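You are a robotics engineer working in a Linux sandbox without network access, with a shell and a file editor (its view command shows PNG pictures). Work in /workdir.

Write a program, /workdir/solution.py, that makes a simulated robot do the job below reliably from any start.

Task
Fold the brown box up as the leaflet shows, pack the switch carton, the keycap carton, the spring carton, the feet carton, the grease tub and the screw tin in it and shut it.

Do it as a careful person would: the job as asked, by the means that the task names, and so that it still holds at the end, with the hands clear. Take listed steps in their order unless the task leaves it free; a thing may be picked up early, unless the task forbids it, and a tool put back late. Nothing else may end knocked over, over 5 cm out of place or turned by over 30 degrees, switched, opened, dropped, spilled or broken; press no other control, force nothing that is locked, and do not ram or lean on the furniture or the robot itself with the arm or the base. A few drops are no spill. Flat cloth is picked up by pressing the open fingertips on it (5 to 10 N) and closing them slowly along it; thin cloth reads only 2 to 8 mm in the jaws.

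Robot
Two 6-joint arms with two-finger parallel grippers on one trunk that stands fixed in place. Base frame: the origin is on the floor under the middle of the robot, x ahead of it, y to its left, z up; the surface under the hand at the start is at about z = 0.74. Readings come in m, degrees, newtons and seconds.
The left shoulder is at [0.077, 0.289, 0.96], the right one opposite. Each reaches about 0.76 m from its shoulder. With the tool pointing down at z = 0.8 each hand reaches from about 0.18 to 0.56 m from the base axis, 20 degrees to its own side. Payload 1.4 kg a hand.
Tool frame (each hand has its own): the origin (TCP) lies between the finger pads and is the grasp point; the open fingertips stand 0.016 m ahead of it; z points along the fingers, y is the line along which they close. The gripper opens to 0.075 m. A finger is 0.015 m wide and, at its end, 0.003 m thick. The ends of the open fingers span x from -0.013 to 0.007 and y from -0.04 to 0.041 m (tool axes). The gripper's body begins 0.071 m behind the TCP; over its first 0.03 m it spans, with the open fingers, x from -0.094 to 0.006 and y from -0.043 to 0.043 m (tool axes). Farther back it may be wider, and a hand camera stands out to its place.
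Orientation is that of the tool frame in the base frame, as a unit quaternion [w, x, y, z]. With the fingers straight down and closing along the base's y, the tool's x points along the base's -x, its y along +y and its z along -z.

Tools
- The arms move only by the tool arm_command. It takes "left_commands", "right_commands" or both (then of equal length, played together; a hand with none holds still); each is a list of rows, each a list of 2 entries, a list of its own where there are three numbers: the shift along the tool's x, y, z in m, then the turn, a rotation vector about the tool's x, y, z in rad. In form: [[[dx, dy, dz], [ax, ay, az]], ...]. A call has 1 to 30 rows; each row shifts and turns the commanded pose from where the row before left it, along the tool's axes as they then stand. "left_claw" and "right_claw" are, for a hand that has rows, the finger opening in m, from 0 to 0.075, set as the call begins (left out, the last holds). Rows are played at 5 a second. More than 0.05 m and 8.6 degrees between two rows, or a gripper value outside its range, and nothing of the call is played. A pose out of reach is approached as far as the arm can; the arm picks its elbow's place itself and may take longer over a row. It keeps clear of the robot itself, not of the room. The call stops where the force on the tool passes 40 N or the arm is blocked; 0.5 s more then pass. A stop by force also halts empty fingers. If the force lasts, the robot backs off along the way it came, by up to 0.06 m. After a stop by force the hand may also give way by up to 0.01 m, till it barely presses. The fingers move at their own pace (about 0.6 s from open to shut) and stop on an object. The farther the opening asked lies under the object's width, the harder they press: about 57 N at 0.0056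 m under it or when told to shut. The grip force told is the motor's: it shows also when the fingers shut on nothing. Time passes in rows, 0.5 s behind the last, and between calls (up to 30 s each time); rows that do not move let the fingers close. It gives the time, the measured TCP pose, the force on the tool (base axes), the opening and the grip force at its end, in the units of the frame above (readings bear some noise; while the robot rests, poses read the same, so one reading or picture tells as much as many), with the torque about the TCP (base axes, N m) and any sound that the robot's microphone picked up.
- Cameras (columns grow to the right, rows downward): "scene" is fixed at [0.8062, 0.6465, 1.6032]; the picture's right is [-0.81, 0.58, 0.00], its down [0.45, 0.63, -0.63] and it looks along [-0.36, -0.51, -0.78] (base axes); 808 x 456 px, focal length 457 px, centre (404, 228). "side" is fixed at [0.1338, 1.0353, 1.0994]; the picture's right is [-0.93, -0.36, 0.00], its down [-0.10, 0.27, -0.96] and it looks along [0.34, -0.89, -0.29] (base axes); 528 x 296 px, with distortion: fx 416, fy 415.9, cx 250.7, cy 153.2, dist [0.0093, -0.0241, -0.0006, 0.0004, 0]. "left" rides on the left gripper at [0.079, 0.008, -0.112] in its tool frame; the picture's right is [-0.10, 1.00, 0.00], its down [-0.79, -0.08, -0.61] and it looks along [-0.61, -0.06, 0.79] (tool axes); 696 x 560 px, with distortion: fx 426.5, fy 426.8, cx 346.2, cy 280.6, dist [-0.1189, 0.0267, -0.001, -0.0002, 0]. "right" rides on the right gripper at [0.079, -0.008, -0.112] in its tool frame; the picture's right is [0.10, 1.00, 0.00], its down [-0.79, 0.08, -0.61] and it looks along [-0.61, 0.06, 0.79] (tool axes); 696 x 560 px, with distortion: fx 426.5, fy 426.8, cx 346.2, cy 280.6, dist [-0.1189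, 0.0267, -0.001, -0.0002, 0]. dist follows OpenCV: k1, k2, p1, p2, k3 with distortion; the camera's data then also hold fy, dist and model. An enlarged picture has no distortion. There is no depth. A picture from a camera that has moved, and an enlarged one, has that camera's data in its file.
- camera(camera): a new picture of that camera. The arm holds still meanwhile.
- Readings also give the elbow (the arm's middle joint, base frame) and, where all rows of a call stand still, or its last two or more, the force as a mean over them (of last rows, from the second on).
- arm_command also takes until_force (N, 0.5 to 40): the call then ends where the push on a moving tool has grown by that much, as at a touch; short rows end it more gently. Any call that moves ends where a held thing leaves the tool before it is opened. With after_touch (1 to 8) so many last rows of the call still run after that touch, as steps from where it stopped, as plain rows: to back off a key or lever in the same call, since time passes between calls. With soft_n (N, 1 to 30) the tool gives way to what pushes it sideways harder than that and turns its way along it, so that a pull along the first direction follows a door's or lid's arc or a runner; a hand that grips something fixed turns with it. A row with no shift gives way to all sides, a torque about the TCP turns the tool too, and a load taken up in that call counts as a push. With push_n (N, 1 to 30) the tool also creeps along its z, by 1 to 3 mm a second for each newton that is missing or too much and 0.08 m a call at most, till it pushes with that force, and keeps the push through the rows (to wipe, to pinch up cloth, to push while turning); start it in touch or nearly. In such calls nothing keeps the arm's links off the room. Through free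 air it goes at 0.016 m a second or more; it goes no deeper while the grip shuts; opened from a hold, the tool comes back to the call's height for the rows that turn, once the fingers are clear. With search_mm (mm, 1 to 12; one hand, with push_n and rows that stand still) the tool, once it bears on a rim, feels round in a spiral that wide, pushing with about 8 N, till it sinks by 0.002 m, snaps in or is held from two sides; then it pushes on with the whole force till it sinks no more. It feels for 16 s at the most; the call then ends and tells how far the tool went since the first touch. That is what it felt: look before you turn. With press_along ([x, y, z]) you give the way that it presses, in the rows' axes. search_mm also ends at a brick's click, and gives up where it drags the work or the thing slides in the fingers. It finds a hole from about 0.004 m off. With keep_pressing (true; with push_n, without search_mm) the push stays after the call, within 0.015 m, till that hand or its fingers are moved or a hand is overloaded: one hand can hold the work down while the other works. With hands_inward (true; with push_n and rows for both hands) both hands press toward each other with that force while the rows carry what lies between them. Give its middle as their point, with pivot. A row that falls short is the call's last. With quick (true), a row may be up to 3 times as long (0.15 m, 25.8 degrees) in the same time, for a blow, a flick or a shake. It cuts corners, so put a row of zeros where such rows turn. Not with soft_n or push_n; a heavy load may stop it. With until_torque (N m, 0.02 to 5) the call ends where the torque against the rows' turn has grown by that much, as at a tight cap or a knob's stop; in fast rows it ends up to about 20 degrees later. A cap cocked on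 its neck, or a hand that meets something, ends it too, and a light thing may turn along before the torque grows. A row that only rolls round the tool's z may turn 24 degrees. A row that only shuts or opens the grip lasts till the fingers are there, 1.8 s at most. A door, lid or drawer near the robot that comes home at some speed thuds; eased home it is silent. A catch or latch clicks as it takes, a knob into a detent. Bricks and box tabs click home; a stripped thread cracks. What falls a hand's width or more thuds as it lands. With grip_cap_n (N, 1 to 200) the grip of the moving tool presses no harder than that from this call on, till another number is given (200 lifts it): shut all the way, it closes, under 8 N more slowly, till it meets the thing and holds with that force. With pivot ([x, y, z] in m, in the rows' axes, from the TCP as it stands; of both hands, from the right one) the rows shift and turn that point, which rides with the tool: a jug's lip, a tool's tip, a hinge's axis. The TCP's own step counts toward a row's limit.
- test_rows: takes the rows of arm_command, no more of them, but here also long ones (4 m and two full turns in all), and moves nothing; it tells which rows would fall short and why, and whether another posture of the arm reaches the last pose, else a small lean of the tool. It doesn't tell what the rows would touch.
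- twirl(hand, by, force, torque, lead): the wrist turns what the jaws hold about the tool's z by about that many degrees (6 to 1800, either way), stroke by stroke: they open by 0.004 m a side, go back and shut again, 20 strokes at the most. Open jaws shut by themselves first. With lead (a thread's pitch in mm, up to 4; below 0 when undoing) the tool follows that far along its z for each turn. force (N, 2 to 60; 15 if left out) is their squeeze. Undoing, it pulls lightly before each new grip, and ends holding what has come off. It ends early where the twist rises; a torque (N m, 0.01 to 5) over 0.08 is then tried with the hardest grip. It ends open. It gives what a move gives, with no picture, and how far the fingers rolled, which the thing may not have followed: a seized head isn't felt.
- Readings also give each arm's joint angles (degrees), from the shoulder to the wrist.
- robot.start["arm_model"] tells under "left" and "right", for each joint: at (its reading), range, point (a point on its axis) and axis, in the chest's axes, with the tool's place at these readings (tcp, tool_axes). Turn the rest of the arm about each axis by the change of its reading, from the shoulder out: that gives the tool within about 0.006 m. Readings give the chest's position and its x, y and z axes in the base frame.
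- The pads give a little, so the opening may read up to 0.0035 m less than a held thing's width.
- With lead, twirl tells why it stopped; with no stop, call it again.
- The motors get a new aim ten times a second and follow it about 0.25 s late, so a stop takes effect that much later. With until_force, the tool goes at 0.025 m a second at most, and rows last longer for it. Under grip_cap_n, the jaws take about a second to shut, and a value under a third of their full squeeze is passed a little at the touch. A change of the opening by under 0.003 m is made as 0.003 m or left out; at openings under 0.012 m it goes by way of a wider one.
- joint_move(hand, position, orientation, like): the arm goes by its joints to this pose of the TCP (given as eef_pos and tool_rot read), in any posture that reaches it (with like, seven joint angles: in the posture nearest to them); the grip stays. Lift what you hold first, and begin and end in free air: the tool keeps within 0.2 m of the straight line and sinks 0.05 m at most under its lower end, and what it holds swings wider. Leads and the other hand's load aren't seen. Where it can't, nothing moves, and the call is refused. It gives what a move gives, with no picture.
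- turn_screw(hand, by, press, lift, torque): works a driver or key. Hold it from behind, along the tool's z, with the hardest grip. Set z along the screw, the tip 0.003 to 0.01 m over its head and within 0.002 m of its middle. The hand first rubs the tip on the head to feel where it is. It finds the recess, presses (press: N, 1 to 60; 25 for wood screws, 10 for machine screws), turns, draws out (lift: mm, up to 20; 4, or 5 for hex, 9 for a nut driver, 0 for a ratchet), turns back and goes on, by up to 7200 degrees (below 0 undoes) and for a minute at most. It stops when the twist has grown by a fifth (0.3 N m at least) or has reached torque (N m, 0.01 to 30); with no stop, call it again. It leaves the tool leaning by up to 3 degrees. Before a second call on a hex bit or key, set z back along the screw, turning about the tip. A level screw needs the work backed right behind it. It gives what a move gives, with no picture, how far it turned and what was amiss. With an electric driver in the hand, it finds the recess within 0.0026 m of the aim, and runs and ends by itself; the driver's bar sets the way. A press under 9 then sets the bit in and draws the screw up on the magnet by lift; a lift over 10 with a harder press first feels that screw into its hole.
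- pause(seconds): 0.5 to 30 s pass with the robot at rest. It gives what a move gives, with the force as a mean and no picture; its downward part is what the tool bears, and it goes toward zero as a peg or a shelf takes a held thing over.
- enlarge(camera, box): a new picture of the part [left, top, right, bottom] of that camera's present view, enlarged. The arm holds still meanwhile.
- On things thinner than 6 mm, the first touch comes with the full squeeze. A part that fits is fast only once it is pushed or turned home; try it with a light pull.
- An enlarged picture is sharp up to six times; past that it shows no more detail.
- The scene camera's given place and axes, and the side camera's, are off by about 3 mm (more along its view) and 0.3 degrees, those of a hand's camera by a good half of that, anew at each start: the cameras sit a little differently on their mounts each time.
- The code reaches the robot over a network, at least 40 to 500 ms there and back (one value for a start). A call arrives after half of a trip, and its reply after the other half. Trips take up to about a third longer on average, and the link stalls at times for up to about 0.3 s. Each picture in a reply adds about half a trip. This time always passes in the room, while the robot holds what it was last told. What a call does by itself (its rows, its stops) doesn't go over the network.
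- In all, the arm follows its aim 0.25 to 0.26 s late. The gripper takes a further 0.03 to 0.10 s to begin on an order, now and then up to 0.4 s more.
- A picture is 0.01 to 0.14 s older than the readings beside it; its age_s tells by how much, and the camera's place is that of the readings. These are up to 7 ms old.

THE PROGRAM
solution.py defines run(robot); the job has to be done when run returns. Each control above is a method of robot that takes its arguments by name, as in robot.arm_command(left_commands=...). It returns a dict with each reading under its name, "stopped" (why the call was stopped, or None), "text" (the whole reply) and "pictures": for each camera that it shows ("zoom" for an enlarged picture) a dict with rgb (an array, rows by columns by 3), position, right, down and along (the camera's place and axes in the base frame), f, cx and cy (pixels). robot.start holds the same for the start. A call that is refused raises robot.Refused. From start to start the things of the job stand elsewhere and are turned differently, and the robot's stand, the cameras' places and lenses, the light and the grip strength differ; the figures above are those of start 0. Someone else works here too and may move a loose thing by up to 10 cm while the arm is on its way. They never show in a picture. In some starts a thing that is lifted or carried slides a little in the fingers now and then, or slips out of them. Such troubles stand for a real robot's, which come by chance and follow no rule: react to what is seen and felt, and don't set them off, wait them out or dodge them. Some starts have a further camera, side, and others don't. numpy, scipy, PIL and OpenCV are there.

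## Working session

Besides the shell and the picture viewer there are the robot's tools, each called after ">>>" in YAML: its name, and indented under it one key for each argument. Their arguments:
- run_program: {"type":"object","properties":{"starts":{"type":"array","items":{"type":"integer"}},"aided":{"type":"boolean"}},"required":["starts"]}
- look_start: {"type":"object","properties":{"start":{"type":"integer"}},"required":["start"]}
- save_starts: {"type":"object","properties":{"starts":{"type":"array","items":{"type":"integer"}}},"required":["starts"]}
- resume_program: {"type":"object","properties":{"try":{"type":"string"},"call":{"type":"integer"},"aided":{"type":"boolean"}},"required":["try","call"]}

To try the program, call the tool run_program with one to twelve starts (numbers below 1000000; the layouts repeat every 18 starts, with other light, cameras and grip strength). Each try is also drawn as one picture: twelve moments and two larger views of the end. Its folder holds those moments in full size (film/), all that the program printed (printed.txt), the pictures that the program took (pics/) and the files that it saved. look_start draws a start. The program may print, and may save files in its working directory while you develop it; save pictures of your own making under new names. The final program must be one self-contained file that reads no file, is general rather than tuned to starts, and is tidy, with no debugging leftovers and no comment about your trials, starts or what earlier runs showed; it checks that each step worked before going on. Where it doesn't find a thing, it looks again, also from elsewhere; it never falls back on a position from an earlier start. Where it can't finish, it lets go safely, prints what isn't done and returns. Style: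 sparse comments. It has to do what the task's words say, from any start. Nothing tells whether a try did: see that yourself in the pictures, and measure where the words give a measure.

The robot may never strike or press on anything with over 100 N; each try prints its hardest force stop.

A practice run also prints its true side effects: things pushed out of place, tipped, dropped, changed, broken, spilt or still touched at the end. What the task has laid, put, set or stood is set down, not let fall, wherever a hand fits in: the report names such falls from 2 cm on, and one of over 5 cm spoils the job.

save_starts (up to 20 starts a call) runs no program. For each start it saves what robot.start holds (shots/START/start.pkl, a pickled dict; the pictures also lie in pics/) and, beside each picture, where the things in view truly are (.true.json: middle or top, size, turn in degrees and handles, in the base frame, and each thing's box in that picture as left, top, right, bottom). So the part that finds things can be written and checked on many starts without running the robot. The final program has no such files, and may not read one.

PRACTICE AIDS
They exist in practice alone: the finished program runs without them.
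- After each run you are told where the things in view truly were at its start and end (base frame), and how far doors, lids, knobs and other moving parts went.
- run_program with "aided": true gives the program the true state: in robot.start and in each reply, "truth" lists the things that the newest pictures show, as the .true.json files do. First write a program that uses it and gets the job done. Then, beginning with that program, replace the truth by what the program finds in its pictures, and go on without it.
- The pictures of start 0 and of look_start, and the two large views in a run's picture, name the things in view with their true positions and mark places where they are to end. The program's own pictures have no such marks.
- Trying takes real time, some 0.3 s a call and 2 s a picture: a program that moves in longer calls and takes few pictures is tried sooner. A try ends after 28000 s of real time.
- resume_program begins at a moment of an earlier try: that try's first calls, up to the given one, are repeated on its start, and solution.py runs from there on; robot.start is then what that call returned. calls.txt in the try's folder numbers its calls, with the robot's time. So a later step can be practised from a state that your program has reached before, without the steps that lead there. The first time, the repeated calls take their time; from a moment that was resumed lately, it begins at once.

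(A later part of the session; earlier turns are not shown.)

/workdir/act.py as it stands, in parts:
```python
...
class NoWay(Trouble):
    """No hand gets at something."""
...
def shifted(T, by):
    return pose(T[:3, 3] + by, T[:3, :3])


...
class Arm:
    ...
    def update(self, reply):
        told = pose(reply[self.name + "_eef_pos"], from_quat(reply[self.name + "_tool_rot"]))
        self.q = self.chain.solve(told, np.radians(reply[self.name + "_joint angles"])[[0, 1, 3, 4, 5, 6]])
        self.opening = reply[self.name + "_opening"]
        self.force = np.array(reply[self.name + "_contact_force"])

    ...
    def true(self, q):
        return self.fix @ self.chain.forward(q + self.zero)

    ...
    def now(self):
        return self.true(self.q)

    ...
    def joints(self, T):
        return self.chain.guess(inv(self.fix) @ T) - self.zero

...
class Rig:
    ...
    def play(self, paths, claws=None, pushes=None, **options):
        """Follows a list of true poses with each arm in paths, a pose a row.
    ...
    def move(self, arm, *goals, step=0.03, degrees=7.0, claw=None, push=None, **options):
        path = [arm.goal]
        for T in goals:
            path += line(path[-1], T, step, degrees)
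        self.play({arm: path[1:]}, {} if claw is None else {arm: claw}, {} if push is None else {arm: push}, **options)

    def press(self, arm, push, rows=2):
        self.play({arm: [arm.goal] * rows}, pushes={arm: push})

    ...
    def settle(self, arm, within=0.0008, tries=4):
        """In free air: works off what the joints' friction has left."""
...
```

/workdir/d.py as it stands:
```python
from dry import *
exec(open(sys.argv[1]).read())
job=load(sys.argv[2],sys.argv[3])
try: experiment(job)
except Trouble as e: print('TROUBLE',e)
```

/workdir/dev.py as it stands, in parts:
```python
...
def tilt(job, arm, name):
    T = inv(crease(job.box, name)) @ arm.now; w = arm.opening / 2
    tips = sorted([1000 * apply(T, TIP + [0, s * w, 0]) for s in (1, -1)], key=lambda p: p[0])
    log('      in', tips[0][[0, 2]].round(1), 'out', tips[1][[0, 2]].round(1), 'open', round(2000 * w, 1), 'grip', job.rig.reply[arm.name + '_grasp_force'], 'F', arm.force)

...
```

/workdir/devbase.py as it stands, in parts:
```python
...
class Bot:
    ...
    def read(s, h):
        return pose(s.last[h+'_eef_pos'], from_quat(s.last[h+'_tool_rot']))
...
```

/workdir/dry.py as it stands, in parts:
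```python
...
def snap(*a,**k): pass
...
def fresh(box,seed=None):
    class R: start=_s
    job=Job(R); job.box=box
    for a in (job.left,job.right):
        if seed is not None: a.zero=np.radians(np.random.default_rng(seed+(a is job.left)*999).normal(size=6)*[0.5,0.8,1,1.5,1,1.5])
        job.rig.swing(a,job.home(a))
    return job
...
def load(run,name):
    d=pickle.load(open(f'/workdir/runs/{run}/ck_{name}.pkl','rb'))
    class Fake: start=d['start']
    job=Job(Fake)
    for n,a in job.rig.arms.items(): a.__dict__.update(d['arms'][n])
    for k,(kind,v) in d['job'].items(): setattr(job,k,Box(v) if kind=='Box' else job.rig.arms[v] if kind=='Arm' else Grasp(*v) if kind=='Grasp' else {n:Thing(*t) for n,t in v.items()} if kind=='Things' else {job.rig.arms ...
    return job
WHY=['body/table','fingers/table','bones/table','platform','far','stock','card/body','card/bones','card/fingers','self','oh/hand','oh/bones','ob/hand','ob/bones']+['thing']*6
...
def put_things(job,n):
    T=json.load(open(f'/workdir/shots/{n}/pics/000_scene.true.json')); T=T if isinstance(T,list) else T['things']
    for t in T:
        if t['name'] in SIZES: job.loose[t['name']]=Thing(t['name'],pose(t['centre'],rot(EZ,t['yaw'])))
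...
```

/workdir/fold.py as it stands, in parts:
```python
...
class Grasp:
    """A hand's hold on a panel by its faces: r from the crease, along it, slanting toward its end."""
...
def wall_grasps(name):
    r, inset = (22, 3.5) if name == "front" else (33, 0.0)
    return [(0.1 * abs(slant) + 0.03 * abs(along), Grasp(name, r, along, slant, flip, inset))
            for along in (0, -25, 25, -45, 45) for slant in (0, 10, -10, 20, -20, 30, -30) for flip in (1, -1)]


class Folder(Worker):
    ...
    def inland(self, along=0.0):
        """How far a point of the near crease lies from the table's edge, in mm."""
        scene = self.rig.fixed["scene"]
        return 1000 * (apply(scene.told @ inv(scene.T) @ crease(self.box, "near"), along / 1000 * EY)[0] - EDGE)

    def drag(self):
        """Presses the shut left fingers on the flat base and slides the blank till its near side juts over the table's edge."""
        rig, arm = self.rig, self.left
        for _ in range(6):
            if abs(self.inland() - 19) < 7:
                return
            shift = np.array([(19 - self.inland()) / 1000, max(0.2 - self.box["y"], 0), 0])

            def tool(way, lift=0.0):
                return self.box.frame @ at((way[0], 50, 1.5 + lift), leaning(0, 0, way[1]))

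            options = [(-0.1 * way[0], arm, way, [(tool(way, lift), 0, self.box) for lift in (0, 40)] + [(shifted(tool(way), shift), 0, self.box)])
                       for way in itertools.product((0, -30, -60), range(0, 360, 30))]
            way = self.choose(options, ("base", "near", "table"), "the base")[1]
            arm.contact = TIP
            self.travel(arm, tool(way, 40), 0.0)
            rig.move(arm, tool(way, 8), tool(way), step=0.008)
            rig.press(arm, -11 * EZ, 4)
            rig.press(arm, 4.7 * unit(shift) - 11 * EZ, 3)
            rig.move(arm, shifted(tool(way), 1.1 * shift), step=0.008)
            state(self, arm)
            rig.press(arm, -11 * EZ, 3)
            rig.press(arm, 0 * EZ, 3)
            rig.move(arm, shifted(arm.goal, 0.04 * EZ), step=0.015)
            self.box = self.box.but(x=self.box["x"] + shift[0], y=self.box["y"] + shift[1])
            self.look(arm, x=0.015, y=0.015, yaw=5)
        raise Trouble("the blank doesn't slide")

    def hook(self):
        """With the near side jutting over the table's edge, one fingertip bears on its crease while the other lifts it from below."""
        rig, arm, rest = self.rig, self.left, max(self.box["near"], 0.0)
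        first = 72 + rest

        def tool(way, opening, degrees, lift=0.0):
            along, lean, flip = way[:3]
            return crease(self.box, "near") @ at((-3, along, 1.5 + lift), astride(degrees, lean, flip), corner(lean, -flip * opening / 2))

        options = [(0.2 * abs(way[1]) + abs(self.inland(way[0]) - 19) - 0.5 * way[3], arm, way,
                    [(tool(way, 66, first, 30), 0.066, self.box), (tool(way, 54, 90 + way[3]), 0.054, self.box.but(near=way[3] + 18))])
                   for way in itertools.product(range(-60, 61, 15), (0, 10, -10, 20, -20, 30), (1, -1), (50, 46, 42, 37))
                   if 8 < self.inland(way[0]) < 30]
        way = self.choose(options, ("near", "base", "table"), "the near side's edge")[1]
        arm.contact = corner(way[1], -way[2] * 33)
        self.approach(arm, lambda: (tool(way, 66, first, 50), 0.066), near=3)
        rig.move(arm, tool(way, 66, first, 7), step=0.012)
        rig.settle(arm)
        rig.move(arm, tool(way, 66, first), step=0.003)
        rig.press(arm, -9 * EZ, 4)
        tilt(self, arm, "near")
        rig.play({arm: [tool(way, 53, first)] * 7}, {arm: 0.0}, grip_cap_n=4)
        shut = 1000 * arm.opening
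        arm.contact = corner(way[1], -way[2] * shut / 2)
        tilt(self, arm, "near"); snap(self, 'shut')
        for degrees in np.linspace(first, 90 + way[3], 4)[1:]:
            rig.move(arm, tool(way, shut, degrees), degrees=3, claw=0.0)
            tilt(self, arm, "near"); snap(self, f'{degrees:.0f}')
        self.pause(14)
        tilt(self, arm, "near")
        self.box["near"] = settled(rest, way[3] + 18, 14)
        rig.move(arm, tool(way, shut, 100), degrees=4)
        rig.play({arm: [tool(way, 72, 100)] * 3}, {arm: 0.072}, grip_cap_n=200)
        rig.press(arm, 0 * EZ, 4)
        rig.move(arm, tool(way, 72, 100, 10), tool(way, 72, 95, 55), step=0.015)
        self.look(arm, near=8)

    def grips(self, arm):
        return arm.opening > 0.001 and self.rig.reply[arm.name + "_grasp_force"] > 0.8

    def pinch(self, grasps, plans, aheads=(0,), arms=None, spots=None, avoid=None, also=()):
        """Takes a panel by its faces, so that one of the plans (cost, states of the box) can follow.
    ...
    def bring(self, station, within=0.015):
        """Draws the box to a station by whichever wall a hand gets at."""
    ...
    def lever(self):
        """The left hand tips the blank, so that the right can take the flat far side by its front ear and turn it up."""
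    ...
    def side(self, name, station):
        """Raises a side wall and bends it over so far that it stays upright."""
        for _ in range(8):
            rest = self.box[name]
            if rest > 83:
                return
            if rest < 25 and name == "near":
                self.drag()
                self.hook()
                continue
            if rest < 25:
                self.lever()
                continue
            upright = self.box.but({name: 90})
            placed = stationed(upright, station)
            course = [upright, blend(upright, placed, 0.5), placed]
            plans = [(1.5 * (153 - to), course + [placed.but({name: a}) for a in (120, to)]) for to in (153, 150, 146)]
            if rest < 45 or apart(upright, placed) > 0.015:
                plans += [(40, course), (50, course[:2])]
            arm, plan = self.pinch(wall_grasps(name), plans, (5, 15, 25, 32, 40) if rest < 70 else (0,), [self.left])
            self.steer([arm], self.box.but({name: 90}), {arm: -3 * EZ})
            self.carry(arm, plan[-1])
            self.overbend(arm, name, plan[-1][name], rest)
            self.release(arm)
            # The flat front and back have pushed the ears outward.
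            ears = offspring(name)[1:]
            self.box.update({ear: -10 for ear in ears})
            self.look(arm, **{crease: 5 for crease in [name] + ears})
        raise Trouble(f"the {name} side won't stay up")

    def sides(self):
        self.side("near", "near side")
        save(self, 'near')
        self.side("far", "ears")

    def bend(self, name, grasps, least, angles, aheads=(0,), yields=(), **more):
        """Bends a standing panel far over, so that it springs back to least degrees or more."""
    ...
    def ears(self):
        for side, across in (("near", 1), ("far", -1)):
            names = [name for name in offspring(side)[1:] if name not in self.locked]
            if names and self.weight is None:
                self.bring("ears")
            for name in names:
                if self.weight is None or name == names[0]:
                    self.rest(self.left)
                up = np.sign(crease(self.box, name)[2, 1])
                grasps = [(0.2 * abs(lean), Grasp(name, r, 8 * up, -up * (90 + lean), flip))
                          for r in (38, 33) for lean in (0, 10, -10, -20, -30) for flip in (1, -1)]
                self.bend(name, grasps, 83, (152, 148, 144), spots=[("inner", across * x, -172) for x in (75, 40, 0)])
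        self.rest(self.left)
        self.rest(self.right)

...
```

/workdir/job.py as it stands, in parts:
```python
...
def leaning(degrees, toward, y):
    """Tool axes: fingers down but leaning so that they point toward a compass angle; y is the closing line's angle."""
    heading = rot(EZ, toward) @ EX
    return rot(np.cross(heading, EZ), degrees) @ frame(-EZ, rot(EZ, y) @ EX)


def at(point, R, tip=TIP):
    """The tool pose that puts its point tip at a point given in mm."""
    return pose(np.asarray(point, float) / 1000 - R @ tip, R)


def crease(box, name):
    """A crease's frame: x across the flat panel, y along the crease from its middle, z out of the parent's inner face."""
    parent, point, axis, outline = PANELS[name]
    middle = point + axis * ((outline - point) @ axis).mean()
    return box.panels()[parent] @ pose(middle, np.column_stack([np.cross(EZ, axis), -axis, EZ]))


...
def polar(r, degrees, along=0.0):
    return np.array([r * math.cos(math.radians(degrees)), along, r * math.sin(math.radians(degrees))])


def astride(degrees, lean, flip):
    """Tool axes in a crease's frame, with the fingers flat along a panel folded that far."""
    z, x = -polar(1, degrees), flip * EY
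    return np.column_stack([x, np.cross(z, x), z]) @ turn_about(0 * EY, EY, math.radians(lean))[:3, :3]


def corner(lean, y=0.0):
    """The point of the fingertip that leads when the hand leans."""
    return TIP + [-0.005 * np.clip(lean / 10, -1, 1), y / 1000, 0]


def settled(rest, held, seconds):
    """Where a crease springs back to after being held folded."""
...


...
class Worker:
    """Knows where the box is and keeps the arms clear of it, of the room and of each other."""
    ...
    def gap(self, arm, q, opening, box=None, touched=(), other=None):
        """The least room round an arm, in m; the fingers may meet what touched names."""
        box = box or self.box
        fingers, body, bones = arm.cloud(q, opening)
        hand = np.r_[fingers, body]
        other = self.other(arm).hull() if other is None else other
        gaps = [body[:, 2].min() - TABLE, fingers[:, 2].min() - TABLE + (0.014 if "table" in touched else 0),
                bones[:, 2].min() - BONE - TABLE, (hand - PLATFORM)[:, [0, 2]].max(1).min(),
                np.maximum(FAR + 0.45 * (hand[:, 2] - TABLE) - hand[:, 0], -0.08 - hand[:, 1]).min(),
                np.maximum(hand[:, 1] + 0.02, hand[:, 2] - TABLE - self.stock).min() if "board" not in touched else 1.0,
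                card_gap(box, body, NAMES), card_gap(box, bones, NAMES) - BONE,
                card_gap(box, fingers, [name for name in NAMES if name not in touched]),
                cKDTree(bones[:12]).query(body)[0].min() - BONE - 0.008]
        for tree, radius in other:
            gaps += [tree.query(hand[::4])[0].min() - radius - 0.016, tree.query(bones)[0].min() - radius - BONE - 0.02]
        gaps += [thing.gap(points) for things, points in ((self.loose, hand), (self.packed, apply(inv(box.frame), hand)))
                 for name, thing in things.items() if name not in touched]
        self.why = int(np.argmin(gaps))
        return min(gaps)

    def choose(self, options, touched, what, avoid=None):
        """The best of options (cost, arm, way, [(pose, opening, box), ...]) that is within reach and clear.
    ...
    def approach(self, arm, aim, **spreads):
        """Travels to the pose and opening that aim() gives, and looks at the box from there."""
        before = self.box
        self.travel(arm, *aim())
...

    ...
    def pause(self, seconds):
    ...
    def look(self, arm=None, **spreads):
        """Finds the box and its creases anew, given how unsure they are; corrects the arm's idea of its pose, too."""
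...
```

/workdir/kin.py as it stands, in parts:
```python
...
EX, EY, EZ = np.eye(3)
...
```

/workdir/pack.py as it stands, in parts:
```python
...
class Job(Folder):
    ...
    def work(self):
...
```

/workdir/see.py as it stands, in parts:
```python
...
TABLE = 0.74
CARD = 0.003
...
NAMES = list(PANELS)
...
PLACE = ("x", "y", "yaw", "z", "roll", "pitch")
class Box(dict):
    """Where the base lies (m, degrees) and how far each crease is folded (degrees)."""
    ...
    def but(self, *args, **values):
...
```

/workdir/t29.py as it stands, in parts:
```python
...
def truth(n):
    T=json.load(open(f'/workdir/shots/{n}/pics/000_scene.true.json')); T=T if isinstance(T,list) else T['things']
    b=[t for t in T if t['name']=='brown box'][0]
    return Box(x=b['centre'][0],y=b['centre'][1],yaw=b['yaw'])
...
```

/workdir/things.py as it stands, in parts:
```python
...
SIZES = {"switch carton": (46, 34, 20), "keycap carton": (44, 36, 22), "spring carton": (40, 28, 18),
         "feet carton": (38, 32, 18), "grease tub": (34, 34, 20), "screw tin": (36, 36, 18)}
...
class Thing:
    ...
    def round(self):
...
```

```bash
cd /workdir && cat > e1.py <<'E'
def experiment(job):
    job.sides()
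E
python3 d.py e1.py 062_start9 0 | grep -v route | head -12; echo; sed -n '/CHECKPOINT 0/,$p' runs/062_start13/log.txt | head -32 | cut -c1-200; echo;  sed -n '/CHECKPOINT 1/,$p' runs/062_start0/log.txt | head -36 | cut -c1-200
```

```text
choose the base left (0, 90) 5.1 of 24
choose the near side's edge left (0, 10, -1, 42) -26.5 of 57
choose the near panel left ((33, 0, -10, -1), 40, [{'x':  45.7 of 401
choose the near panel left ((33, 45, 30, -1), 25, [{'x': 0.385, 'y' 13.6 of 92
choose the near panel left ((33, 0, 0, -1), 0, [{'x': 0.3865, 'y':  -7.5 of 93
choose the near panel left ((33, (-40.0), (-0.0 -3.5 of 4
choose the far front ear panel right ((38, 0, -10, -1), 10, [{'x': 0.388, 'y' -4.0 of 90
choose the far panel left ((33, 0, 0, 1), 40, [{'x': 0.388, 'y': 0 9.5 of 158

CHECKPOINT 0 call 29
choose the base left (0, 90) -0.6 of 24
     left tip [-108.4   68.8    2.1] lag [-3.2  0.7  0.6] push [ -4.6   0.8 -11. ] F [ 7.  -0.2 17.6] open 0.0 grip 36.7
look 46 0.80/220 0.87/99 [0.  0.8 0.1] err -3.2 1.1 -0.4 
choose the near side's edge left (45, 0, -1, 42) -18.0 of 275
look 49 0.83/309 0.70/128 [-0.2 -1.1  1.1] err -3.2 1.2 -0.4 near=-0/0
      in [-1.1  1.5] out [ 62.  -18.6] open 66.2 grip 0.8 F [-1.9  0.1 13.5]
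      in [-0.2  1.8] out [ 50.  -13.7] open 52.6 grip 7.6 F [-2.4  0.  10.6]
[0] shut | x 0.3875 y 0.1993 yaw 3.0 z 0.741 tilt 0 
      in [0.2 2.5] out [51.9  4.5] open 51.8 grip 4.4 F [-2.3  0.   7.9]
[1] 92 | x 0.3875 y 0.1994 yaw 3.0 z 0.741 tilt 0 near=21
      in [0.9 4.4] out [45.8 23. ] open 48.6 grip 7.9 F [-1.4 -0.1  8.7]
[2] 112 | x 0.3886 y 0.1994 yaw 3.3 z 0.741 tilt 0 near=38
      in [-0.2  5.9] out [35.7 38.1] open 48.2 grip 4.8 F [-1.3  0.1  9.9]
[3] 132 | x 0.3886 y 0.1994 yaw 3.3 z 0.741 tilt 0 near=57
      in [-0.3  5.9] out [35.5 38.2] open 48.2 grip 4.0 F [-2.2  0.1 10.8]
look 71 0.83/303 0.66/79 [ 1.6 -0.6  0.8] err -3.3 1.3 -0.3 near=27/26
TROUBLE raising the sides no hand gets at the near panel
[4] trouble | x 0.3890 y 0.1994 yaw 3.3 z 0.741 tilt 0 near=26
     left tip [-109.4  -41.8   55. ] lag [-2.2  2.8 -2.1] push [0. 0. 0.] F [ 0.3 -0.  -0.7] open 72.4 grip 0.1
     right tip [-112.9 -423.   189.2] lag [-2.7 -0.6 -0.3] push [0. 0. 0.] F [ 0.6 -0.8  0.1] open 74.9 grip 0.0
look 81 0.84/333  err -3.3 1.4 -0.3 near=27/? far=1/?
TROUBLE raising the sides no hand gets at the near panel
[5] trouble | x 0.3891 y 0.1992 yaw 3.3 z 0.741 tilt 0 
     left tip [-333.9  347.   203. ] lag [ 0.3 -0.5 -0. ] push [0. 0. 0.] F [0.4 1.4 0.3] open 74.9 grip 0.0
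     right tip [-108.9 -415.9  192.5] lag [-1.1 -0.4 -0.5] push [0. 0. 0.] F [ 0.7 -0.8 -0.6] open 74.9 grip 0.0
look 90 0.84/333  err -3.3 1.4 -0.3 near=27/? far=1/?
TROUBLE raising the sides no hand gets at the near panel
[6] trouble | x 0.3891 y 0.1992 yaw 3.3 z 0.741 tilt 0 
     left tip [-334.2  347.6  204.1] lag [-0.   0.1  1.1] push [0. 0. 0.] F [ 0.   0.5 -1.2] open 74.9 grip 0.0
     right tip [-108.2 -415.9  193.1] lag [-0.4 -0.3  0.1] push [0. 0. 0.] F [ 0.3 -0.2 -1.3] open 74.9 grip 0.0
look 99 0.84/333  err -3.3 1.4 -0.3 near=27/? far=1/?

CHECKPOINT 1 call 179
choose the near front ear panel left ((33, np.float64(-8.0), np.float64(90.0) 2.0 of 30
choose a place to hold the box down right (('inner', 75, -172), 25, np.int64(111), -7.5 of 356
look 186 0.80/297 0.72/76 [ 0.5  2.1 -1.5] err -9.1 10.4 1.9 nfe=-13/-13
     left tip [-112.8 -108.5   37.6] lag [1.1 1.6 0.8] push [0. 0. 0.] F [-0.1 -1.7  1. ] open 1.8 grip 57.2
[8] near front ear 152.0 | x 0.4007 y 0.2005 yaw -11.6 z 0.742 tilt 0 nfe=151 near=82 ffe=-14 nbe=-13
     left tip [-91.5 -50.2  40.4] lag [-0.3 -1.3  0.6] push [0. 0. 0.] F [1.2 0.9 1.2] open 1.8 grip 56.6
look 198 0.72/286 0.65/175 [-0.9  1.1 -1.6] err -9.1 10.6 1.7 nfe=88/90
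choose the near back ear panel left ((38, np.float64(8.0), np.float64(-90.0) -1.5 of 30
look 202 0.74/305 0.61/80 [ 0.4 -1.3 -0.3] err -9.1 10.8 1.7 nbe=-12/-13
     left tip [-115.4  115.5   37.6] lag [-0.4  0.4  1.1] push [0. 0. 0.] F [-1.3  0.9  1.5] open 2.1 grip 56.9
[9] near back ear 152.0 | x 0.4024 y 0.2009 yaw -12.1 z 0.742 tilt 0 nbe=151 near=81 inner=1 ffe=-14 front=-2 nfe=90
     left tip [-87.3  42.2  42.7] lag [ 2.2 -2.3  2.4] push [0. 0. 0.] F [ 1.3 -2.6  3.4] open 1.8 grip 57.0
look 214 0.78/239 0.57/185 [-0.4 -0.4  0.4] err -8.7 10.8 1.6 nbe=93/90
TROUBLE folding the ears in no hand gets at the far front ear panel
[10] trouble | x 0.4020 y 0.2010 yaw -12.0 z 0.742 tilt 0 ffe=-14 far=88 nfe=90 near wing=1
     left tip [-159.7  182.7  202.7] lag [-0.8  0.1 -0.3] push [0. 0. 0.] F [-0.  -1.6 -1.4] open 26.0 grip 0.1
     right tip [  73.8 -173.6    1.3] lag [-1.6 -1.5 -0.2] push [ 0.  0. -9.] F [-0.5 -1.5 12.1] open 0.0 grip 43.7
look 225 0.77/313  err -8.7 10.8 1.7 near=79/81 ffe=-14/? fbe=-13/?
TROUBLE folding the ears in no hand gets at the far front ear panel
[11] trouble | x 0.4037 y 0.2012 yaw -11.6 z 0.742 tilt 0 near wing=1 nbe=90 near=81 tuck=1 nfe=90
     left tip [-158.9  185.   204. ] lag [0.  1.6 1. ] push [0. 0. 0.] F [-0.5  0.1 -0.8] open 46.0 grip 0.1
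     right tip [ -20.9 -442.3  193.3] lag [-1.6 -0.4  0.3] push [0. 0. 0.] F [0.7 0.6 0.2] open 20.0 grip 0.0
look 235 0.80/313  err -8.7 10.8 1.8 near=79/81 ffe=-14/? fbe=-13/?
TROUBLE folding the ears in no hand gets at the far front ear panel
[12] trouble | x 0.4037 y 0.2012 yaw -11.6 z 0.742 tilt 0 near wing=1 nbe=90 near=81 tuck=1 nfe=90
     left tip [-159.   185.1  204.8] lag [-0.2  1.7  1.8] push [0. 0. 0.] F [ 1.  -0.   0.1] open 65.8 grip 0.1
     right tip [ -21.3 -442.8  193.1] lag [-1.9 -0.9  0.1] push [0. 0. 0.] F [0.3 1.5 0.5] open 40.0 grip 0.0
look 245 0.81/321  err -8.7 10.6 1.7 near=79/81 ffe=-14/? fbe=-13/?
TROUBLE folding the ears in no hand gets at the far front ear panel
[13] trouble | x 0.4037 y 0.2012 yaw -11.6 z 0.742 tilt 0 near wing=1 nbe=90 near=81 tuck=1 nfe=90
     left tip [-159.   185.5  205.3] lag [0.1 2.  2.3] push [0. 0. 0.] F [ 0.4 -0.  -1.1] open 74.9 grip 0.1
     right tip [ -21.2 -443.5  193.3] lag [-2.3 -1.7  0.3] push [0. 0. 0.] F [-0.3 -0.6 -0.2] open 60.1 grip 0.0
look 255 0.80/313  err -8.7 10.8 1.8 near=79/81 ffe=-14/? fbe=-13/?
TROUBLE folding the ears in no hand gets at the far front ear panel
[14] trouble | x 0.4037 y 0.2012 yaw -11.6 z 0.742 tilt 0 near wing=1 nbe=90 near=81 tuck=1 nfe=90
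```

```bash
cd /workdir && python3 - <<'E'
s=open('dry.py').read()
s=s.replace("    for n,a in job.rig.arms.items(): a.__dict__.update(d['arms'][n])\n","    for n,a in job.rig.arms.items(): a.__dict__.update(d['arms'][n])\n    for n,T in d['fixed'].items(): job.rig.fixed[n].T=T\n")
open('dry.py','w').write(s)
E
cat > e2.py <<'E'
def experiment(job):
    print(job.inland(), {k:round(job.box[k],3) for k in PLACE[:3]})
    job.sides()
E
python3 d.py e2.py 062_start9 0 | grep -v route | head -10; python3 d.py e2.py 062_start10 0 | grep -v route | head -6; grep -h -A12 "near side's edge" runs/058_start0/log.txt | cut -c1-150; cat t30.py
```

```text
82.74501284870217 {'x': np.float64(0.434), 'y': np.float64(0.215), 'yaw': np.float64(28.807)}
    left (-30, 330) [44 43 43] 17 47 -0:card/fingers
    left (-60, 0) [44 43 43] 17 46 -0:card/fingers
    left (-60, 90) [44 43 43] 16 50 -1:card/fingers
    left (-30, 120) [43 42 45] 16 48 -1:card/fingers
    left (-60, 30) [43 42 46] 16 47 -1:card/fingers
    left (-60, 60) [43 42 46] 16 48 -1:card/fingers
    left (-30, 0) [42 40 48] 17 46 -0:card/fingers
    left (0, 330) [40 40 43] 17 47 -0:card/fingers
TROUBLE no hand gets at the base
105.49818891271956 {'x': np.float64(0.458), 'y': np.float64(0.221), 'yaw': np.float64(22.8)}
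    left (-60, 0) [42 41 42] 17 46 -0:card/fingers
    left (-60, 120) [42 41 40] 17 48 -0:card/fingers
    left (-60, 90) [40 39 44] 17 50 -0:card/fingers
    left (-60, 30) [40 39 45] 17 47 -0:card/fingers
    left (-60, 60) [39 38 46] 17 48 -0:card/fingers
choose the near side's edge left (-30, 10, 1, 46) -19.2 of 279
look 52 0.78/305 0.87/107 [0.6 0.2 0.6] err -10.3 9.8 1.7 near=-1/0
      in [-4.   1.1] out [ 59.1 -19.3] open 66.3 grip 1.0 F [-1.3 -0.2  8.7]
      in [0.3 1.5] out [ 49.2 -13.5] open 51.2 grip 11.2 F [-3.4  2.9 12.8]
[0] shut | x 0.3921 y 0.2007 yaw -13.3 z 0.741 tilt 0 near=2
      in [0.8 2. ] out [50.6  5.6] open 49.9 grip 5.1 F [-2.8  0.9  9.9]
[1] 93 | x 0.3923 y 0.2008 yaw -13.2 z 0.741 tilt 0 near=23
      in [2.5 5.9] out [42.3 25. ] open 44.2 grip 15.4 F [-0.4  1.7 11.6]
[2] 115 | x 0.3927 y 0.2007 yaw -13.2 z 0.741 tilt 0 near=46
      in [ 1.8 14.3] out [26.1 40.1] open 35.4 grip 8.1 F [-0.6  0.2 12.2]
[3] 136 | x 0.3927 y 0.2007 yaw -13.2 z 0.741 tilt 0 near=73
      in [ 1.9 20.2] out [21.6 41.4] open 28.9 grip 8.3 F [ 2.   0.3 13.1]
look 74 0.74/291 0.82/67 [ 2.  -0.7  1.1] err -10.1 9.7 1.8 near=38/38
import dry
from dry import *
dry.QUIET=True
name='far front ear'
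for st,T in itertools.product([(0.385,0.21,-10),(0.38,0.21,-20),(0.375,0.21,-28)],(14,22)):
  job=fresh(Box(near=88,x=st[0],y=st[1],yaw=st[2])); flat=job.box; self=job; arm=job.right; tip=tipped(flat,T,'lid')
  back = np.sign(crease(flat, "near")[:3, 1] @ flat.frame[:3, 1])
  for slant,flip in itertools.product((20,10,0,-10),(1,-1)):
      g=Grasp("near", 33, 40 * back, -slant * back, flip)
      if min(job.left.room(job.left.joints(g.tool(b))) for b in (flat,tip))>3 and job.gap(job.left,job.left.joints(g.tool(flat)),0.003,flat,('near',),[])>0.003: break
  else: print(st,'no left'); continue
  avoid=job.left.hull([g.tool(tip)])
  out=[]
  for r,slant,flip,ahead in itertools.product((38,),range(-35,6,5),(-1,),(10,20,30)):
      G=Grasp(name,r,0,slant,flip)
      turned,sine=tip.but({name:ahead}),math.sin(math.radians(ahead))
      keys=[(G.tool(turned,b,0.5*(r+60)*sine),0.024+0.0004*ahead,tip) for b in (40,0)]
      ev=lambda keys:(min(arm.room(arm.joints(T)) for T,_,_ in keys),min(job.gap(arm,arm.joints(T),o,b,(name,),avoid) for T,o,b in keys))
      room,gap=ev(keys)
      if room<3 or gap<0.003: continue
      for th,e in itertools.product((65,75,85),(10,25,40)):
          end=tip.but({name:e,'far':th}); 
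          ks=[(G.tool(b),CARD,b) for b in (blend(turned,end,u) for u in (0.5,1))]
          r2,g2=ev(ks)
          if r2>3 and g2>0.003: out.append((round(min(room,r2)),round(1000*min(gap,g2)),slant,flip,ahead,th,e))
  print(st,T,str(g).replace('np.float64',''),len(out), sorted(out,key=lambda o:-min(o[0],15)-1.5*min(o[1],10)-0.4*o[5]+0.2*o[4])[:3])
```

```bash
cd /workdir && python3 - <<'E'
s=open('fold.py').read()
a=s.index('    def hook(self):'); b=s.index('    def grips(self')
s=s[:a]+'''    def hook(self):
        """With the near side jutting over the table's edge, one fingertip bears on its crease while the other lifts it from below."""
        rig, arm, rest = self.rig, self.left, max(self.box["near"], 0.0)

        def tool(way, opening, degrees, lift=0.0):
            along, lean, flip = way[:3]
            return crease(self.box, "near") @ at((-3, along, 1.5 + lift), astride(degrees, lean, flip), corner(lean, -flip * opening / 2))

        def jaws(first):
            """The openings that pass the side's edge and that meet it."""
            return min((polar(50, rest)[0] + 13) / polar(1, first)[2], 74), 4.5 + polar(50, 90 - first + rest)[0]

        options = []
        for way in itertools.product(range(-60, 61, 15), (0, 10, -10, 20, -20, 30), (1, -1), (60, 66, 72, 82), (140, 136, 132, 127)):
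            (first, last), (wide, narrow) = way[3:], jaws(way[3])
            if 8 < self.inland(way[0]) < 30 and 17 < 90 - first + rest < 46:
                keys = [(tool(way, wide, first, lift), wide / 1000, self.box) for lift in (0, 40)]
                keys += [(tool(way, narrow, last), narrow / 1000, self.box.but(near=rest + last - first))]
                options.append((0.2 * abs(way[1]) + abs(self.inland(way[0]) - 19) - 0.7 * (last - first), arm, way, keys))
        way = self.choose(options, ("near", "base", "table"), "the near side's edge")[1]
        (first, last), (wide, narrow) = way[3:], jaws(way[3])
        arm.contact = corner(way[1], -way[2] * wide / 2)
        self.approach(arm, lambda: (tool(way, wide, first, 55), wide / 1000), near=3)
        rig.move(arm, tool(way, wide, first, 7), step=0.012)
        rig.settle(arm)
        rig.move(arm, tool(way, wide, first), step=0.003)
        rig.press(arm, -9 * EZ, 4)
        tilt(self, arm, "near")
        rig.play({arm: [tool(way, narrow, first)] * 8}, {arm: 0.0}, grip_cap_n=4)
        narrow = 1000 * arm.opening
        arm.contact = corner(way[1], -way[2] * narrow / 2)
        tilt(self, arm, "near"); snap(self, 'shut')
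        for degrees in np.linspace(first, last, 4)[1:]:
            rig.move(arm, tool(way, narrow, degrees), degrees=3, claw=0.0)
            tilt(self, arm, "near"); snap(self, f'{degrees:.0f}')
        self.pause(16)
        self.box["near"] = settled(rest, rest + last - first, 16)
        rig.move(arm, tool(way, narrow, 100), degrees=4)
        rig.play({arm: [tool(way, 72, 100)] * 3}, {arm: 0.072}, grip_cap_n=200)
        rig.press(arm, 0 * EZ, 4)
        rig.move(arm, tool(way, 72, 100, 10), tool(way, 72, 95, 55), step=0.015)
        self.look(arm, near=8)

'''+s[b:]
s=s.replace('''            def tool(way, lift=0.0):
                return self.box.frame @ at((way[0], 50, 1.5 + lift), leaning(0, 0, way[1]))

            options = [(-0.1 * way[0], arm, way, [(tool(way, lift), 0, self.box) for lift in (0, 40)] + [(shifted(tool(way), shift), 0, self.box)])
''','''            moved = self.box.but(x=self.box["x"] + shift[0], y=self.box["y"] + shift[1])

            def tool(way, lift=0.0):
                return self.box.frame @ at((way[0], 50, 1.5 + lift), leaning(0, 0, way[1]))

            options = [(-0.1 * way[0], arm, way, [(tool(way, lift), 0, self.box) for lift in (0, 40)] + [(shifted(tool(way), shift), 0, moved)])
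''')
s=s.replace('''            self.box = self.box.but(x=self.box["x"] + shift[0], y=self.box["y"] + shift[1])
''','''            self.box = moved
''')
s=s.replace("0.2 - self.box[\"y\"], 0), 0])\n\n            moved","0.2 - self.box[\"y\"], 0), 0])\n            moved")
a=s.index('            if rest < 25 and name == "near":'); b=s.index('            upright = self.box.but({name: 90})')
s=s[:a]+s[b:]
s=s.replace('''            arm, plan = self.pinch(wall_grasps(name), plans, (5, 15, 25, 32, 40) if rest < 70 else (0,), [self.left])
''','''            try:
                if rest < 25:
                    raise NoWay("too low to pinch")
                arm, plan = self.pinch(wall_grasps(name), plans, (5, 15, 25, 32, 40) if rest < 70 else (0,), [self.left])
            except NoWay:
                if rest > 60:
                    self.bring(station)
                elif name == "near":
                    self.drag()
                    self.hook()
                else:
                    self.lever()
                continue
''')
open('fold.py','w').write(s)
E
for r in 9 10 13; do python3 d.py e2.py 062_start$r 0 | grep -v route | grep -v "^    " | head -7; done
cat > e3.py <<'E'
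def experiment(job):
    job.box.update({'near front ear':89,'near back ear':90}); job.locked|={'near front ear','near back ear'}
    print({k:round(float(v),3) for k,v in job.box.items() if v})
    job.ears()
E
python3 d.py e3.py 062_start0 1 | grep -v route | head -12
```

```text
82.74501284870217 {'x': np.float64(0.434), 'y': np.float64(0.215), 'yaw': np.float64(28.807)}
choose the base left (0, 0) -7.5 of 24
TROUBLE no hand gets at the near side's edge
105.49818891271956 {'x': np.float64(0.458), 'y': np.float64(0.221), 'yaw': np.float64(22.8)}
choose the base left (0, 0) -7.5 of 25
TROUBLE no hand gets at the near side's edge
115.51594104008622 {'x': np.float64(0.485), 'y': np.float64(0.19), 'yaw': np.float64(3.661)}
choose the base left (0, 0) -7.5 of 24
TROUBLE no hand gets at the near side's edge
{'x': 0.393, 'y': 0.211, 'yaw': -10.077, 'front': 0.455, 'lid': -0.591, 'near': 82.625, 'near front ear': 89.0, 'near back ear': 90.0, 'far': 89.786, 'far front ear': -13.572, 'far back ear': -13.102}
    left ((33, (8.0), (-100.0), -1), 0, [ 6  6 20 17 10  8 14] 22 10 2:card/fingers 2:card/fingers 2:card/fingers 1:card/fingers -1:card/fingers
    left ((33, (8.0), (-100.0), -1), 0, [ 6  6 20 17 10  8 13] 22 10 2:card/fingers 2:card/fingers 2:card/fingers 1:card/fingers -1:card/fingers
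    left ((33, (8.0), (-100.0), -1), 0, [ 6  6 20 18 10  8 12] 22 10 2:card/fingers 2:card/fingers 2:card/fingers 1:card/fingers -1:card/fingers
    left ((38, (8.0), (-100.0), -1), 0, [ 6  5 19 18 11 10 15] 24 12 4:card/fingers 4:card/fingers 5:card/fingers 3:card/fingers -1:card/fingers
    left ((38, (8.0), (-100.0), -1), 0, [ 6  5 19 18 12 10 14] 24 12 4:card/fingers 4:card/fingers 4:card/fingers 3:card/fingers -0:card/fingers
    left ((38, (8.0), (-100.0), -1), 0, [ 6  5 19 18 12 10 13] 24 12 4:card/fingers 4:card/fingers 4:card/fingers 3:card/fingers 0:card/fingers
    left ((33, (8.0), (-90.0), -1), 0,  [ 2  2 16 22 21 20 21] 25 12 7 7 7 5:card/fingers -1:card/fingers
    left ((33, (8.0), (-90.0), -1), 0,  [ 2  2 16 22 21 20 21] 25 12 7 7 7 6:card/fingers 0:card/fingers
TROUBLE no hand gets at the far front ear panel
```

```bash
cd /workdir && python3 d.py e2.py 062_start13 0 | grep -v route | head -12; grep -n "PANELS\b" see.py | head -3; sed -n '/^PANELS/,/^NAMES/p' see.py | head -50;  sed -n '/def hand_solids/,/^def /p' see.py
```

```text
115.51594104008622 {'x': np.float64(0.485), 'y': np.float64(0.19), 'yaw': np.float64(3.661)}
choose the base left (0, 0) -7.5 of 24
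    left (60, -10, -1, 72, 127) [27 29 24] -4:fingers/table 11 1:card/fingers
    left (45, -10, -1, 72, 127) [24 26 24] -4:fingers/table 10 9
    left (60, -10, -1, 66, 127) [23 25 24] -12:fingers/table 3:platform 0:card/fingers
    left (0, 0, -1, 72, 127) [23 25 21] -4:fingers/table 7 17
    left (30, -10, -1, 72, 127) [21 23 25] -4:fingers/table 9 16
    left (15, 0, -1, 72, 127) [26 28 21] -4:fingers/table 8 17
    left (60, -10, -1, 60, 127) [21 22 24] -20:fingers/table -6:platform 2:card/fingers
    left (15, 0, -1, 66, 127) [22 24 21] -12:fingers/table 1:platform 17
TROUBLE no hand gets at the near side's edge
39:PANELS = _blank()
40:NAMES = list(PANELS)
66:            parent, point, axis, _ = PANELS[name]
PANELS = _blank()
NAMES = list(PANELS)
def hand_solids(opening, grow=0.0):
    """Convex parts of a hand, in its tool frame."""
    g, half = grow, opening / 2
    parts = [block((-0.094 - g, 0.008 + g), (-0.048 - g, 0.048 + g), (-0.1, -0.069 + 2 * g)),
             block((-0.076 - g, -0.012 + g), (-0.032 - g, 0.032 + g), (-0.21, -0.1))]
    for s in (-1, 1):
        tip, waist, root = (block((x - g, 0.007 + g), (s * (half - g), s * (half + thick + g)), (z,)) for x, thick, z in (
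            (-0.009, 0.003, 0.016 + g), (-0.032, 0.008, -0.012), (-0.072, 0.026, -0.052)))
        heel = block((-0.094 - g, 0.007 + g), (s * (half - g), s * (half + 0.03 + g)), (-0.05, -0.075))
        parts += [np.r_[tip, waist], np.r_[waist, root], heel]
    return parts


# ---------------------------------------------------------------- fitting the box to pictures

def edge_points(box):
```

```bash
cd /workdir && python3 - <<'E'
s=open('job.py').read()
s=s.replace('''fingers[:, 2].min() - TABLE + (0.014 if "table" in touched else 0),''','''fingers[:, 2].min() - TABLE + 0.014 * ("table" in touched) + ("edge" in touched),''')
open('job.py','w').write(s)
s=open('fold.py').read()
s=s.replace('''("near", "base", "table"), "the near side's edge")''','''("near", "base", "edge"), "the near side's edge")''')
open('fold.py','w').write(s)
E
for r in 9 10 13; do python3 d.py e2.py 062_start$r 0 | grep -v route | grep -v "^    " | head -5; done
cat > t35.py <<'E'
import dry
from dry import *
dry.QUIET=True
job=fresh(Box(x=0.4,y=0.2)); arm=job.left
for name in ('far front ear','far back ear'):
 for st in [(0.388,0.21,-10),(0.375,0.21,-10),(0.388,0.21,0),(0.388,0.21,-20),(0.388,0.24,-10)]:
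  box=job.box=Box(x=st[0],y=st[1],yaw=st[2],near=85,far=88).but({'near front ear':89,'near back ear':89,'far front ear':-14,'far back ear':-14})
  if 'back' in name: box['far front ear']=89
  up=np.sign(crease(box,name)[2,1]); out=[]
  for r,lean,flip,ahead in itertools.product((42,38),(0,10,-10,-20,-30),(1,-1),(0,14)):
    G=Grasp(name,r,8*up,-up*(90+lean),flip)
    keys=[(G.tool(box.but({name:-14+ahead}),40),0.03,box)]+[(G.tool(box.but({name:a})),CARD,box.but({name:a})) for a in (-14+ahead,30,70,110,148)]
    room=min(arm.room(arm.joints(T)) for T,_,_ in keys)
    if room>2:
        out.append((round(room),round(1000*min(job.gap(arm,arm.joints(T),o,b,(name,),[]) for T,o,b in keys)),r,lean,flip,ahead))
  print(name,st,sorted(out,key=lambda o:-min(o[0],12)-2*min(o[1],8))[:4])
E
python3 t35.py; sed -n '/^def _blank/,/^PANELS/p' see.py
```

```text
82.74501284870217 {'x': np.float64(0.434), 'y': np.float64(0.215), 'yaw': np.float64(28.807)}
choose the base left (0, 0) -7.5 of 24
choose the near side's edge left (0, 20, -1, 72, 127) -31.9 of 181
choose the near panel left ((33, 0, -10, -1), 40, [{'x':  48.5 of 407
choose the near panel left ((33, 45, 30, -1), 25, [{'x': 0.385, 'y' 13.6 of 92
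105.49818891271956 {'x': np.float64(0.458), 'y': np.float64(0.221), 'yaw': np.float64(22.8)}
choose the base left (0, 0) -7.5 of 25
choose the near side's edge left (0, 20, -1, 72, 132) -32.5 of 195
choose the near panel left ((33, 0, -20, -1), 40, [{'x':  48.2 of 384
choose the near panel left ((33, 45, 30, -1), 25, [{'x': 0.385, 'y' 13.6 of 126
115.51594104008622 {'x': np.float64(0.485), 'y': np.float64(0.19), 'yaw': np.float64(3.661)}
choose the base left (0, 0) -7.5 of 24
choose the near side's edge left (15, 0, -1, 72, 140) -43.2 of 574
choose the near panel left ((33, 45, 30, -1), 40, [{'x':  18.5 of 336
choose the near panel left ((33, 0, 0, -1), 0, [{'x': 0.3865, 'y':  -7.5 of 93
far front ear (0.388, 0.21, -10) [(10, 7, 42, -10, -1, 14), (14, 5, 42, 0, -1, 14), (10, 6, 38, -10, -1, 14), (5, 8, 38, -20, -1, 14)]
far front ear (0.375, 0.21, -10) [(9, 7, 42, -10, -1, 14), (14, 5, 42, 0, -1, 14), (9, 6, 38, -10, -1, 14), (4, 8, 38, -20, -1, 14)]
far front ear (0.388, 0.21, 0) [(7, 5, 42, 0, -1, 14), (3, 7, 42, -10, -1, 14), (3, 6, 38, -10, -1, 14), (8, 3, 38, 0, -1, 14)]
far front ear (0.388, 0.21, -20) [(12, 8, 38, -20, -1, 14), (11, 10, 42, -20, -1, 14), (17, 7, 42, -10, -1, 14), (17, 6, 38, -10, -1, 14)]
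far front ear (0.388, 0.24, -10) [(13, 7, 42, -10, -1, 14), (8, 10, 42, -20, -1, 14), (14, 6, 38, -10, -1, 14), (8, 8, 38, -20, -1, 14)]
far back ear (0.388, 0.21, -10) [(12, 10, 42, -20, 1, 14), (12, 8, 38, -20, 1, 14), (17, 7, 42, -10, 1, 14), (18, 6, 38, -10, 1, 14)]
far back ear (0.375, 0.21, -10) [(12, 10, 42, -20, 1, 14), (12, 8, 38, -20, 1, 14), (17, 7, 42, -10, 1, 14), (18, 6, 38, -10, 1, 14)]
far back ear (0.388, 0.21, 0) [(19, 10, 42, -20, 1, 14), (13, 11, 42, -30, 1, 14), (20, 8, 38, -20, 1, 14), (13, 9, 38, -30, 1, 14)]
far back ear (0.388, 0.21, -20) [(10, 7, 42, -10, 1, 14), (11, 6, 38, -10, 1, 14), (15, 5, 42, 0, 1, 14), (5, 10, 42, -20, 1, 14)]
far back ear (0.388, 0.24, -10) [(14, 7, 42, -10, 1, 14), (9, 8, 38, -20, 1, 14), (8, 10, 42, -20, 1, 14), (14, 6, 38, -10, 1, 14)]
def _blank():
    """Panels as name: (parent, hinge point, hinge axis, outline); flat, in mm.

    x runs from the near side to the far side, y from the front wall to the lid."""
    def mirrored(half):
        return half + [(-x, y) for x, y in reversed(half)]

    panels = {
        "base": (None, (0, 0), (1, 0), mirrored([(101.5, -81.5), (101.5, 81.5)])),
        "front": ("base", (0, -81.5), (-1, 0), mirrored([(102.5, -134.5), (102.5, -81.5)])),
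        "rim": ("front", (0, -134.5), (-1, 0), mirrored([(98.7, -141.5), (98.7, -134.5)])),
        "inner": ("rim", (0, -141.5), (-1, 0), mirrored([(96, -192.7), (98.7, -141.5)])),
        "back": ("base", (0, 81.5), (1, 0), mirrored([(101.5, 81.5), (101.5, 134.5)])),
        "lid": ("back", (0, 134.5), (1, 0), mirrored([(97, 134.5), (97, 287.7)])),
        "tuck": ("lid", (0, 287.7), (1, 0), mirrored([(91.5, 287.7), (81, 331)])),
    }
    for name, s in (("near", -1), ("far", 1)):
        def side(points):
            return [(s * x, y) for x, y in points][::s]

        ear = [(104.5, 78), (153, 78), (153, 119), (143, 138), (104.5, 138)]
        panels[name] = ("base", (s * 101.5, 0), (0, -s), side([(101.5, -78), (154.5, -78), (154.5, 78), (101.5, 78)]))
        panels[name + " front ear"] = (name, (0, -78), (-1, 0), side([(x, -y) for x, y in reversed(ear)]))
        panels[name + " back ear"] = (name, (0, 78), (1, 0), side(ear))
        panels[name + " wing"] = ("lid", (s * 97, 0), (0, -s), side(
            [(97, 141), (107, 143), (115, 149), (129, 167), (142.3, 191.5), (142.3, 263), (97, 281)]))
    return {name: (parent, np.r_[point, 0] / 1000, np.r_[axis, 0.0], np.c_[outline, np.zeros(len(outline))] / 1000)
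            for name, (parent, point, axis, outline) in panels.items()}


PANELS = _blank()
```

```bash
cd /workdir && python3 - <<'E'
s=open('fold.py').read()
s=s.replace('''self.bend(name, grasps, 83, (152, 148, 144), spots=''','''self.bend(name, grasps, 83, (152, 148, 144), (0, 14, 24), spots=''')
s=s.replace("for r in (38, 33) for lean in (0, 10, -10, -20, -30) for flip","for r in (42, 38, 33) for lean in (0, 10, -10, -20, -30) for flip")
s=s.replace("self.box.update({ear: -10 for ear in ears})","self.box.update({ear: -13 for ear in ears})")
open('fold.py','w').write(s)
E
cat > t36.py <<'E'
import dry
from dry import *
dry.QUIET=not os.environ.get('V') if (os:=__import__('os')) else 0
def truth(n):
    T=json.load(open(f'/workdir/shots/{n}/pics/000_scene.true.json')); T=T if isinstance(T,list) else T['things']
    b=[t for t in T if t['name']=='brown box'][0]
    return Box(x=b['centre'][0]+rng.normal()*0.005,y=b['centre'][1]+rng.normal()*0.005,yaw=b['yaw']+rng.normal())
def look(self,arm=None,**sp):
    b=self.box; k=1 if sp and not (arm and arm.now[2,3]>0 and False) else 0.7
    if self.holds: k=0.3
    self.box=b.but(x=b['x']+k*0.002*rng.normal(),y=b['y']+k*0.002*rng.normal(),yaw=b['yaw']+k*0.6*rng.normal())
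    for n,s in sp.items():
        if n in NAMES and s>=5 and n not in self.locked and self.box[n]>20:
            self.box[n]+=rng.uniform(-5,3) if self.box[n]<80 or 'wing' in n or 'ear' in n else rng.uniform(-2,2)
Job.look=look
_carry=Job.carry
def carry(self,arm,place):
    b=self.box; _carry(self,arm,place)
    if self.box is not b and sys._getframe(1).f_code.co_name!='side':
        b=self.box; self.box=b.but(x=b['x']+0.003*rng.normal(),y=b['y']+0.003*rng.normal(),yaw=b['yaw']+1.2*rng.normal())
Job.carry=carry
_back=Job.back
def back(self):
    _back(self); self.box.update(back=36+rng.uniform(-5,5),lid=32+rng.uniform(-5,5))
Job.back=back
_tuck=Job.tuck
def tuck(self):
    _tuck(self); self.box.update(back=27+rng.uniform(-5,5),lid=26+rng.uniform(-5,5))
Job.tuck=tuck
_ch=Worker.choose
def ch(self,options,touched,what,avoid=None):
    try: return _ch(self,options,touched,what,avoid)
    except NoWay: MISS.append(what[4:18]); raise
Worker.choose=ch
last=int(sys.argv[1])
for n in map(int,sys.argv[2:]):
    t=time.time(); rng=np.random.default_rng(n); MISS=[]
    job=fresh(truth(n%18),n); job.first=1; job.last=last
    job.stocktake=lambda: None if job.loose or job.packed else put_things(job,[4,n%18][all(k in open(f'/workdir/shots/{n%18}/pics/000_scene.true.json').read() for k in SIZES)])
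    try: job.work(); print(n,'ok',round(time.time()-t),MISS,flush=True)
    except Trouble as e: print(n,'TROUBLE',job.first,e,MISS,{k:round(float(v),3) for k,v in job.box.items() if k in PLACE[:3] or (k not in job.locked and abs(v)>3)},flush=True)
E
(OMP_NUM_THREADS=1 python3 t36.py 99 0 1 2 3 4 5 6 7 8 > o1.txt 2>&1 &) ; OMP_NUM_THREADS=1 timeout 570 python3 t36.py 99 9 10 11 12 13 14 15 16 17 > o2.txt 2>&1; grep -hv "^Trouble\|^The box" o1.txt o2.txt | cut -c1-300
```

```text
0 TROUBLE 3 no hand gets at the inner wall ['inner wall'] {'x': 0.39, 'y': 0.114, 'yaw': -0.431, 'front': 54.781, 'lid': 5.0, 'near': 83.981, 'far': 86.336}
1 TROUBLE 13 no hand gets at the lid's back ['spring carton', 'ace for the sc', "lid's back"] {'x': 0.373, 'y': 0.099, 'yaw': -4.547, 'back': 26.468, 'lid': 24.719, 'tuck': 61.212}
2 TROUBLE 3 no hand gets at the inner wall ['inner wall'] {'x': 0.39, 'y': 0.113, 'yaw': -0.126, 'front': 51.188, 'lid': 5.0, 'near': 84.498, 'far': 86.403}
3 TROUBLE 3 no hand gets at the inner wall ['inner wall'] {'x': 0.392, 'y': 0.113, 'yaw': 1.202, 'front': 51.222, 'lid': 5.0, 'near': 84.37, 'far': 88.247}
4 TROUBLE 3 no hand gets at the inner wall ['inner wall'] {'x': 0.387, 'y': 0.115, 'yaw': 2.349, 'front': 51.711, 'lid': 5.0, 'near': 85.471, 'far': 88.958}
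5 TROUBLE 3 no hand gets at the inner wall ['inner wall'] {'x': 0.387, 'y': 0.117, 'yaw': 0.842, 'front': 49.23, 'lid': 5.0, 'near': 84.093, 'far': 86.888}
6 TROUBLE 2 no hand gets at a place to hold the box down ['ace to hold th'] {'x': 0.381, 'y': 0.215, 'yaw': -9.537, 'lid': 5.0, 'near': 84.914, 'far': 88.616, 'far front ear': -13.0, 'far back ear': -13.0}
7 TROUBLE 3 no hand gets at the inner wall ['inner wall'] {'x': 0.385, 'y': 0.116, 'yaw': -1.188, 'front': 47.202, 'lid': 5.0, 'near': 90.912, 'far': 89.485}
8 TROUBLE 3 no hand gets at the inner wall ['inner wall'] {'x': 0.392, 'y': 0.115, 'yaw': -0.021, 'front': 52.035, 'lid': 5.0, 'near': 85.775, 'far': 87.8}
9 ok 77 ['spring carton', 'spring carton', 'spring carton', 'spring carton', 'spring carton', 'spring carton', 'spring carton', 'screw tin']
10 ok 78 ['far panel', 'far panel', 'spring carton', 'spring carton', 'spring carton', 'ace for the sc']
11 TROUBLE 6 no hand gets at the tuck panel ['tuck panel'] {'x': 0.422, 'y': 0.111, 'yaw': 14.638, 'back': 34.953, 'lid': 36.126}
12 TROUBLE 3 no hand gets at the inner wall ['inner wall'] {'x': 0.393, 'y': 0.114, 'yaw': -0.042, 'front': 47.867, 'lid': 5.0, 'near': 84.503, 'far': 88.144}
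13 TROUBLE 3 no hand gets at the inner wall ['inner wall'] {'x': 0.391, 'y': 0.119, 'yaw': -0.552, 'front': 53.302, 'lid': 5.0, 'near': 89.213, 'far': 86.217}
14 TROUBLE 3 no hand gets at the inner wall ['inner wall'] {'x': 0.393, 'y': 0.119, 'yaw': 1.114, 'front': 49.061, 'lid': 5.0, 'near': 84.23, 'far': 89.138}
15 ok 66 ['spring carton', 'spring carton', 'spring carton', 'screw tin']
16 TROUBLE 2 no hand gets at a place to hold the box down ['ace to hold th'] {'x': 0.385, 'y': 0.214, 'yaw': -8.204, 'lid': 5.0, 'near': 85.395, 'far': 88.943, 'far front ear': -13.0, 'far back ear': -13.0}
17 TROUBLE 3 no hand gets at the inner wall ['inner wall'] {'x': 0.386, 'y': 0.115, 'yaw': 2.752, 'front': 48.286, 'lid': 5.0, 'near': 85.87, 'far': 86.187}
```

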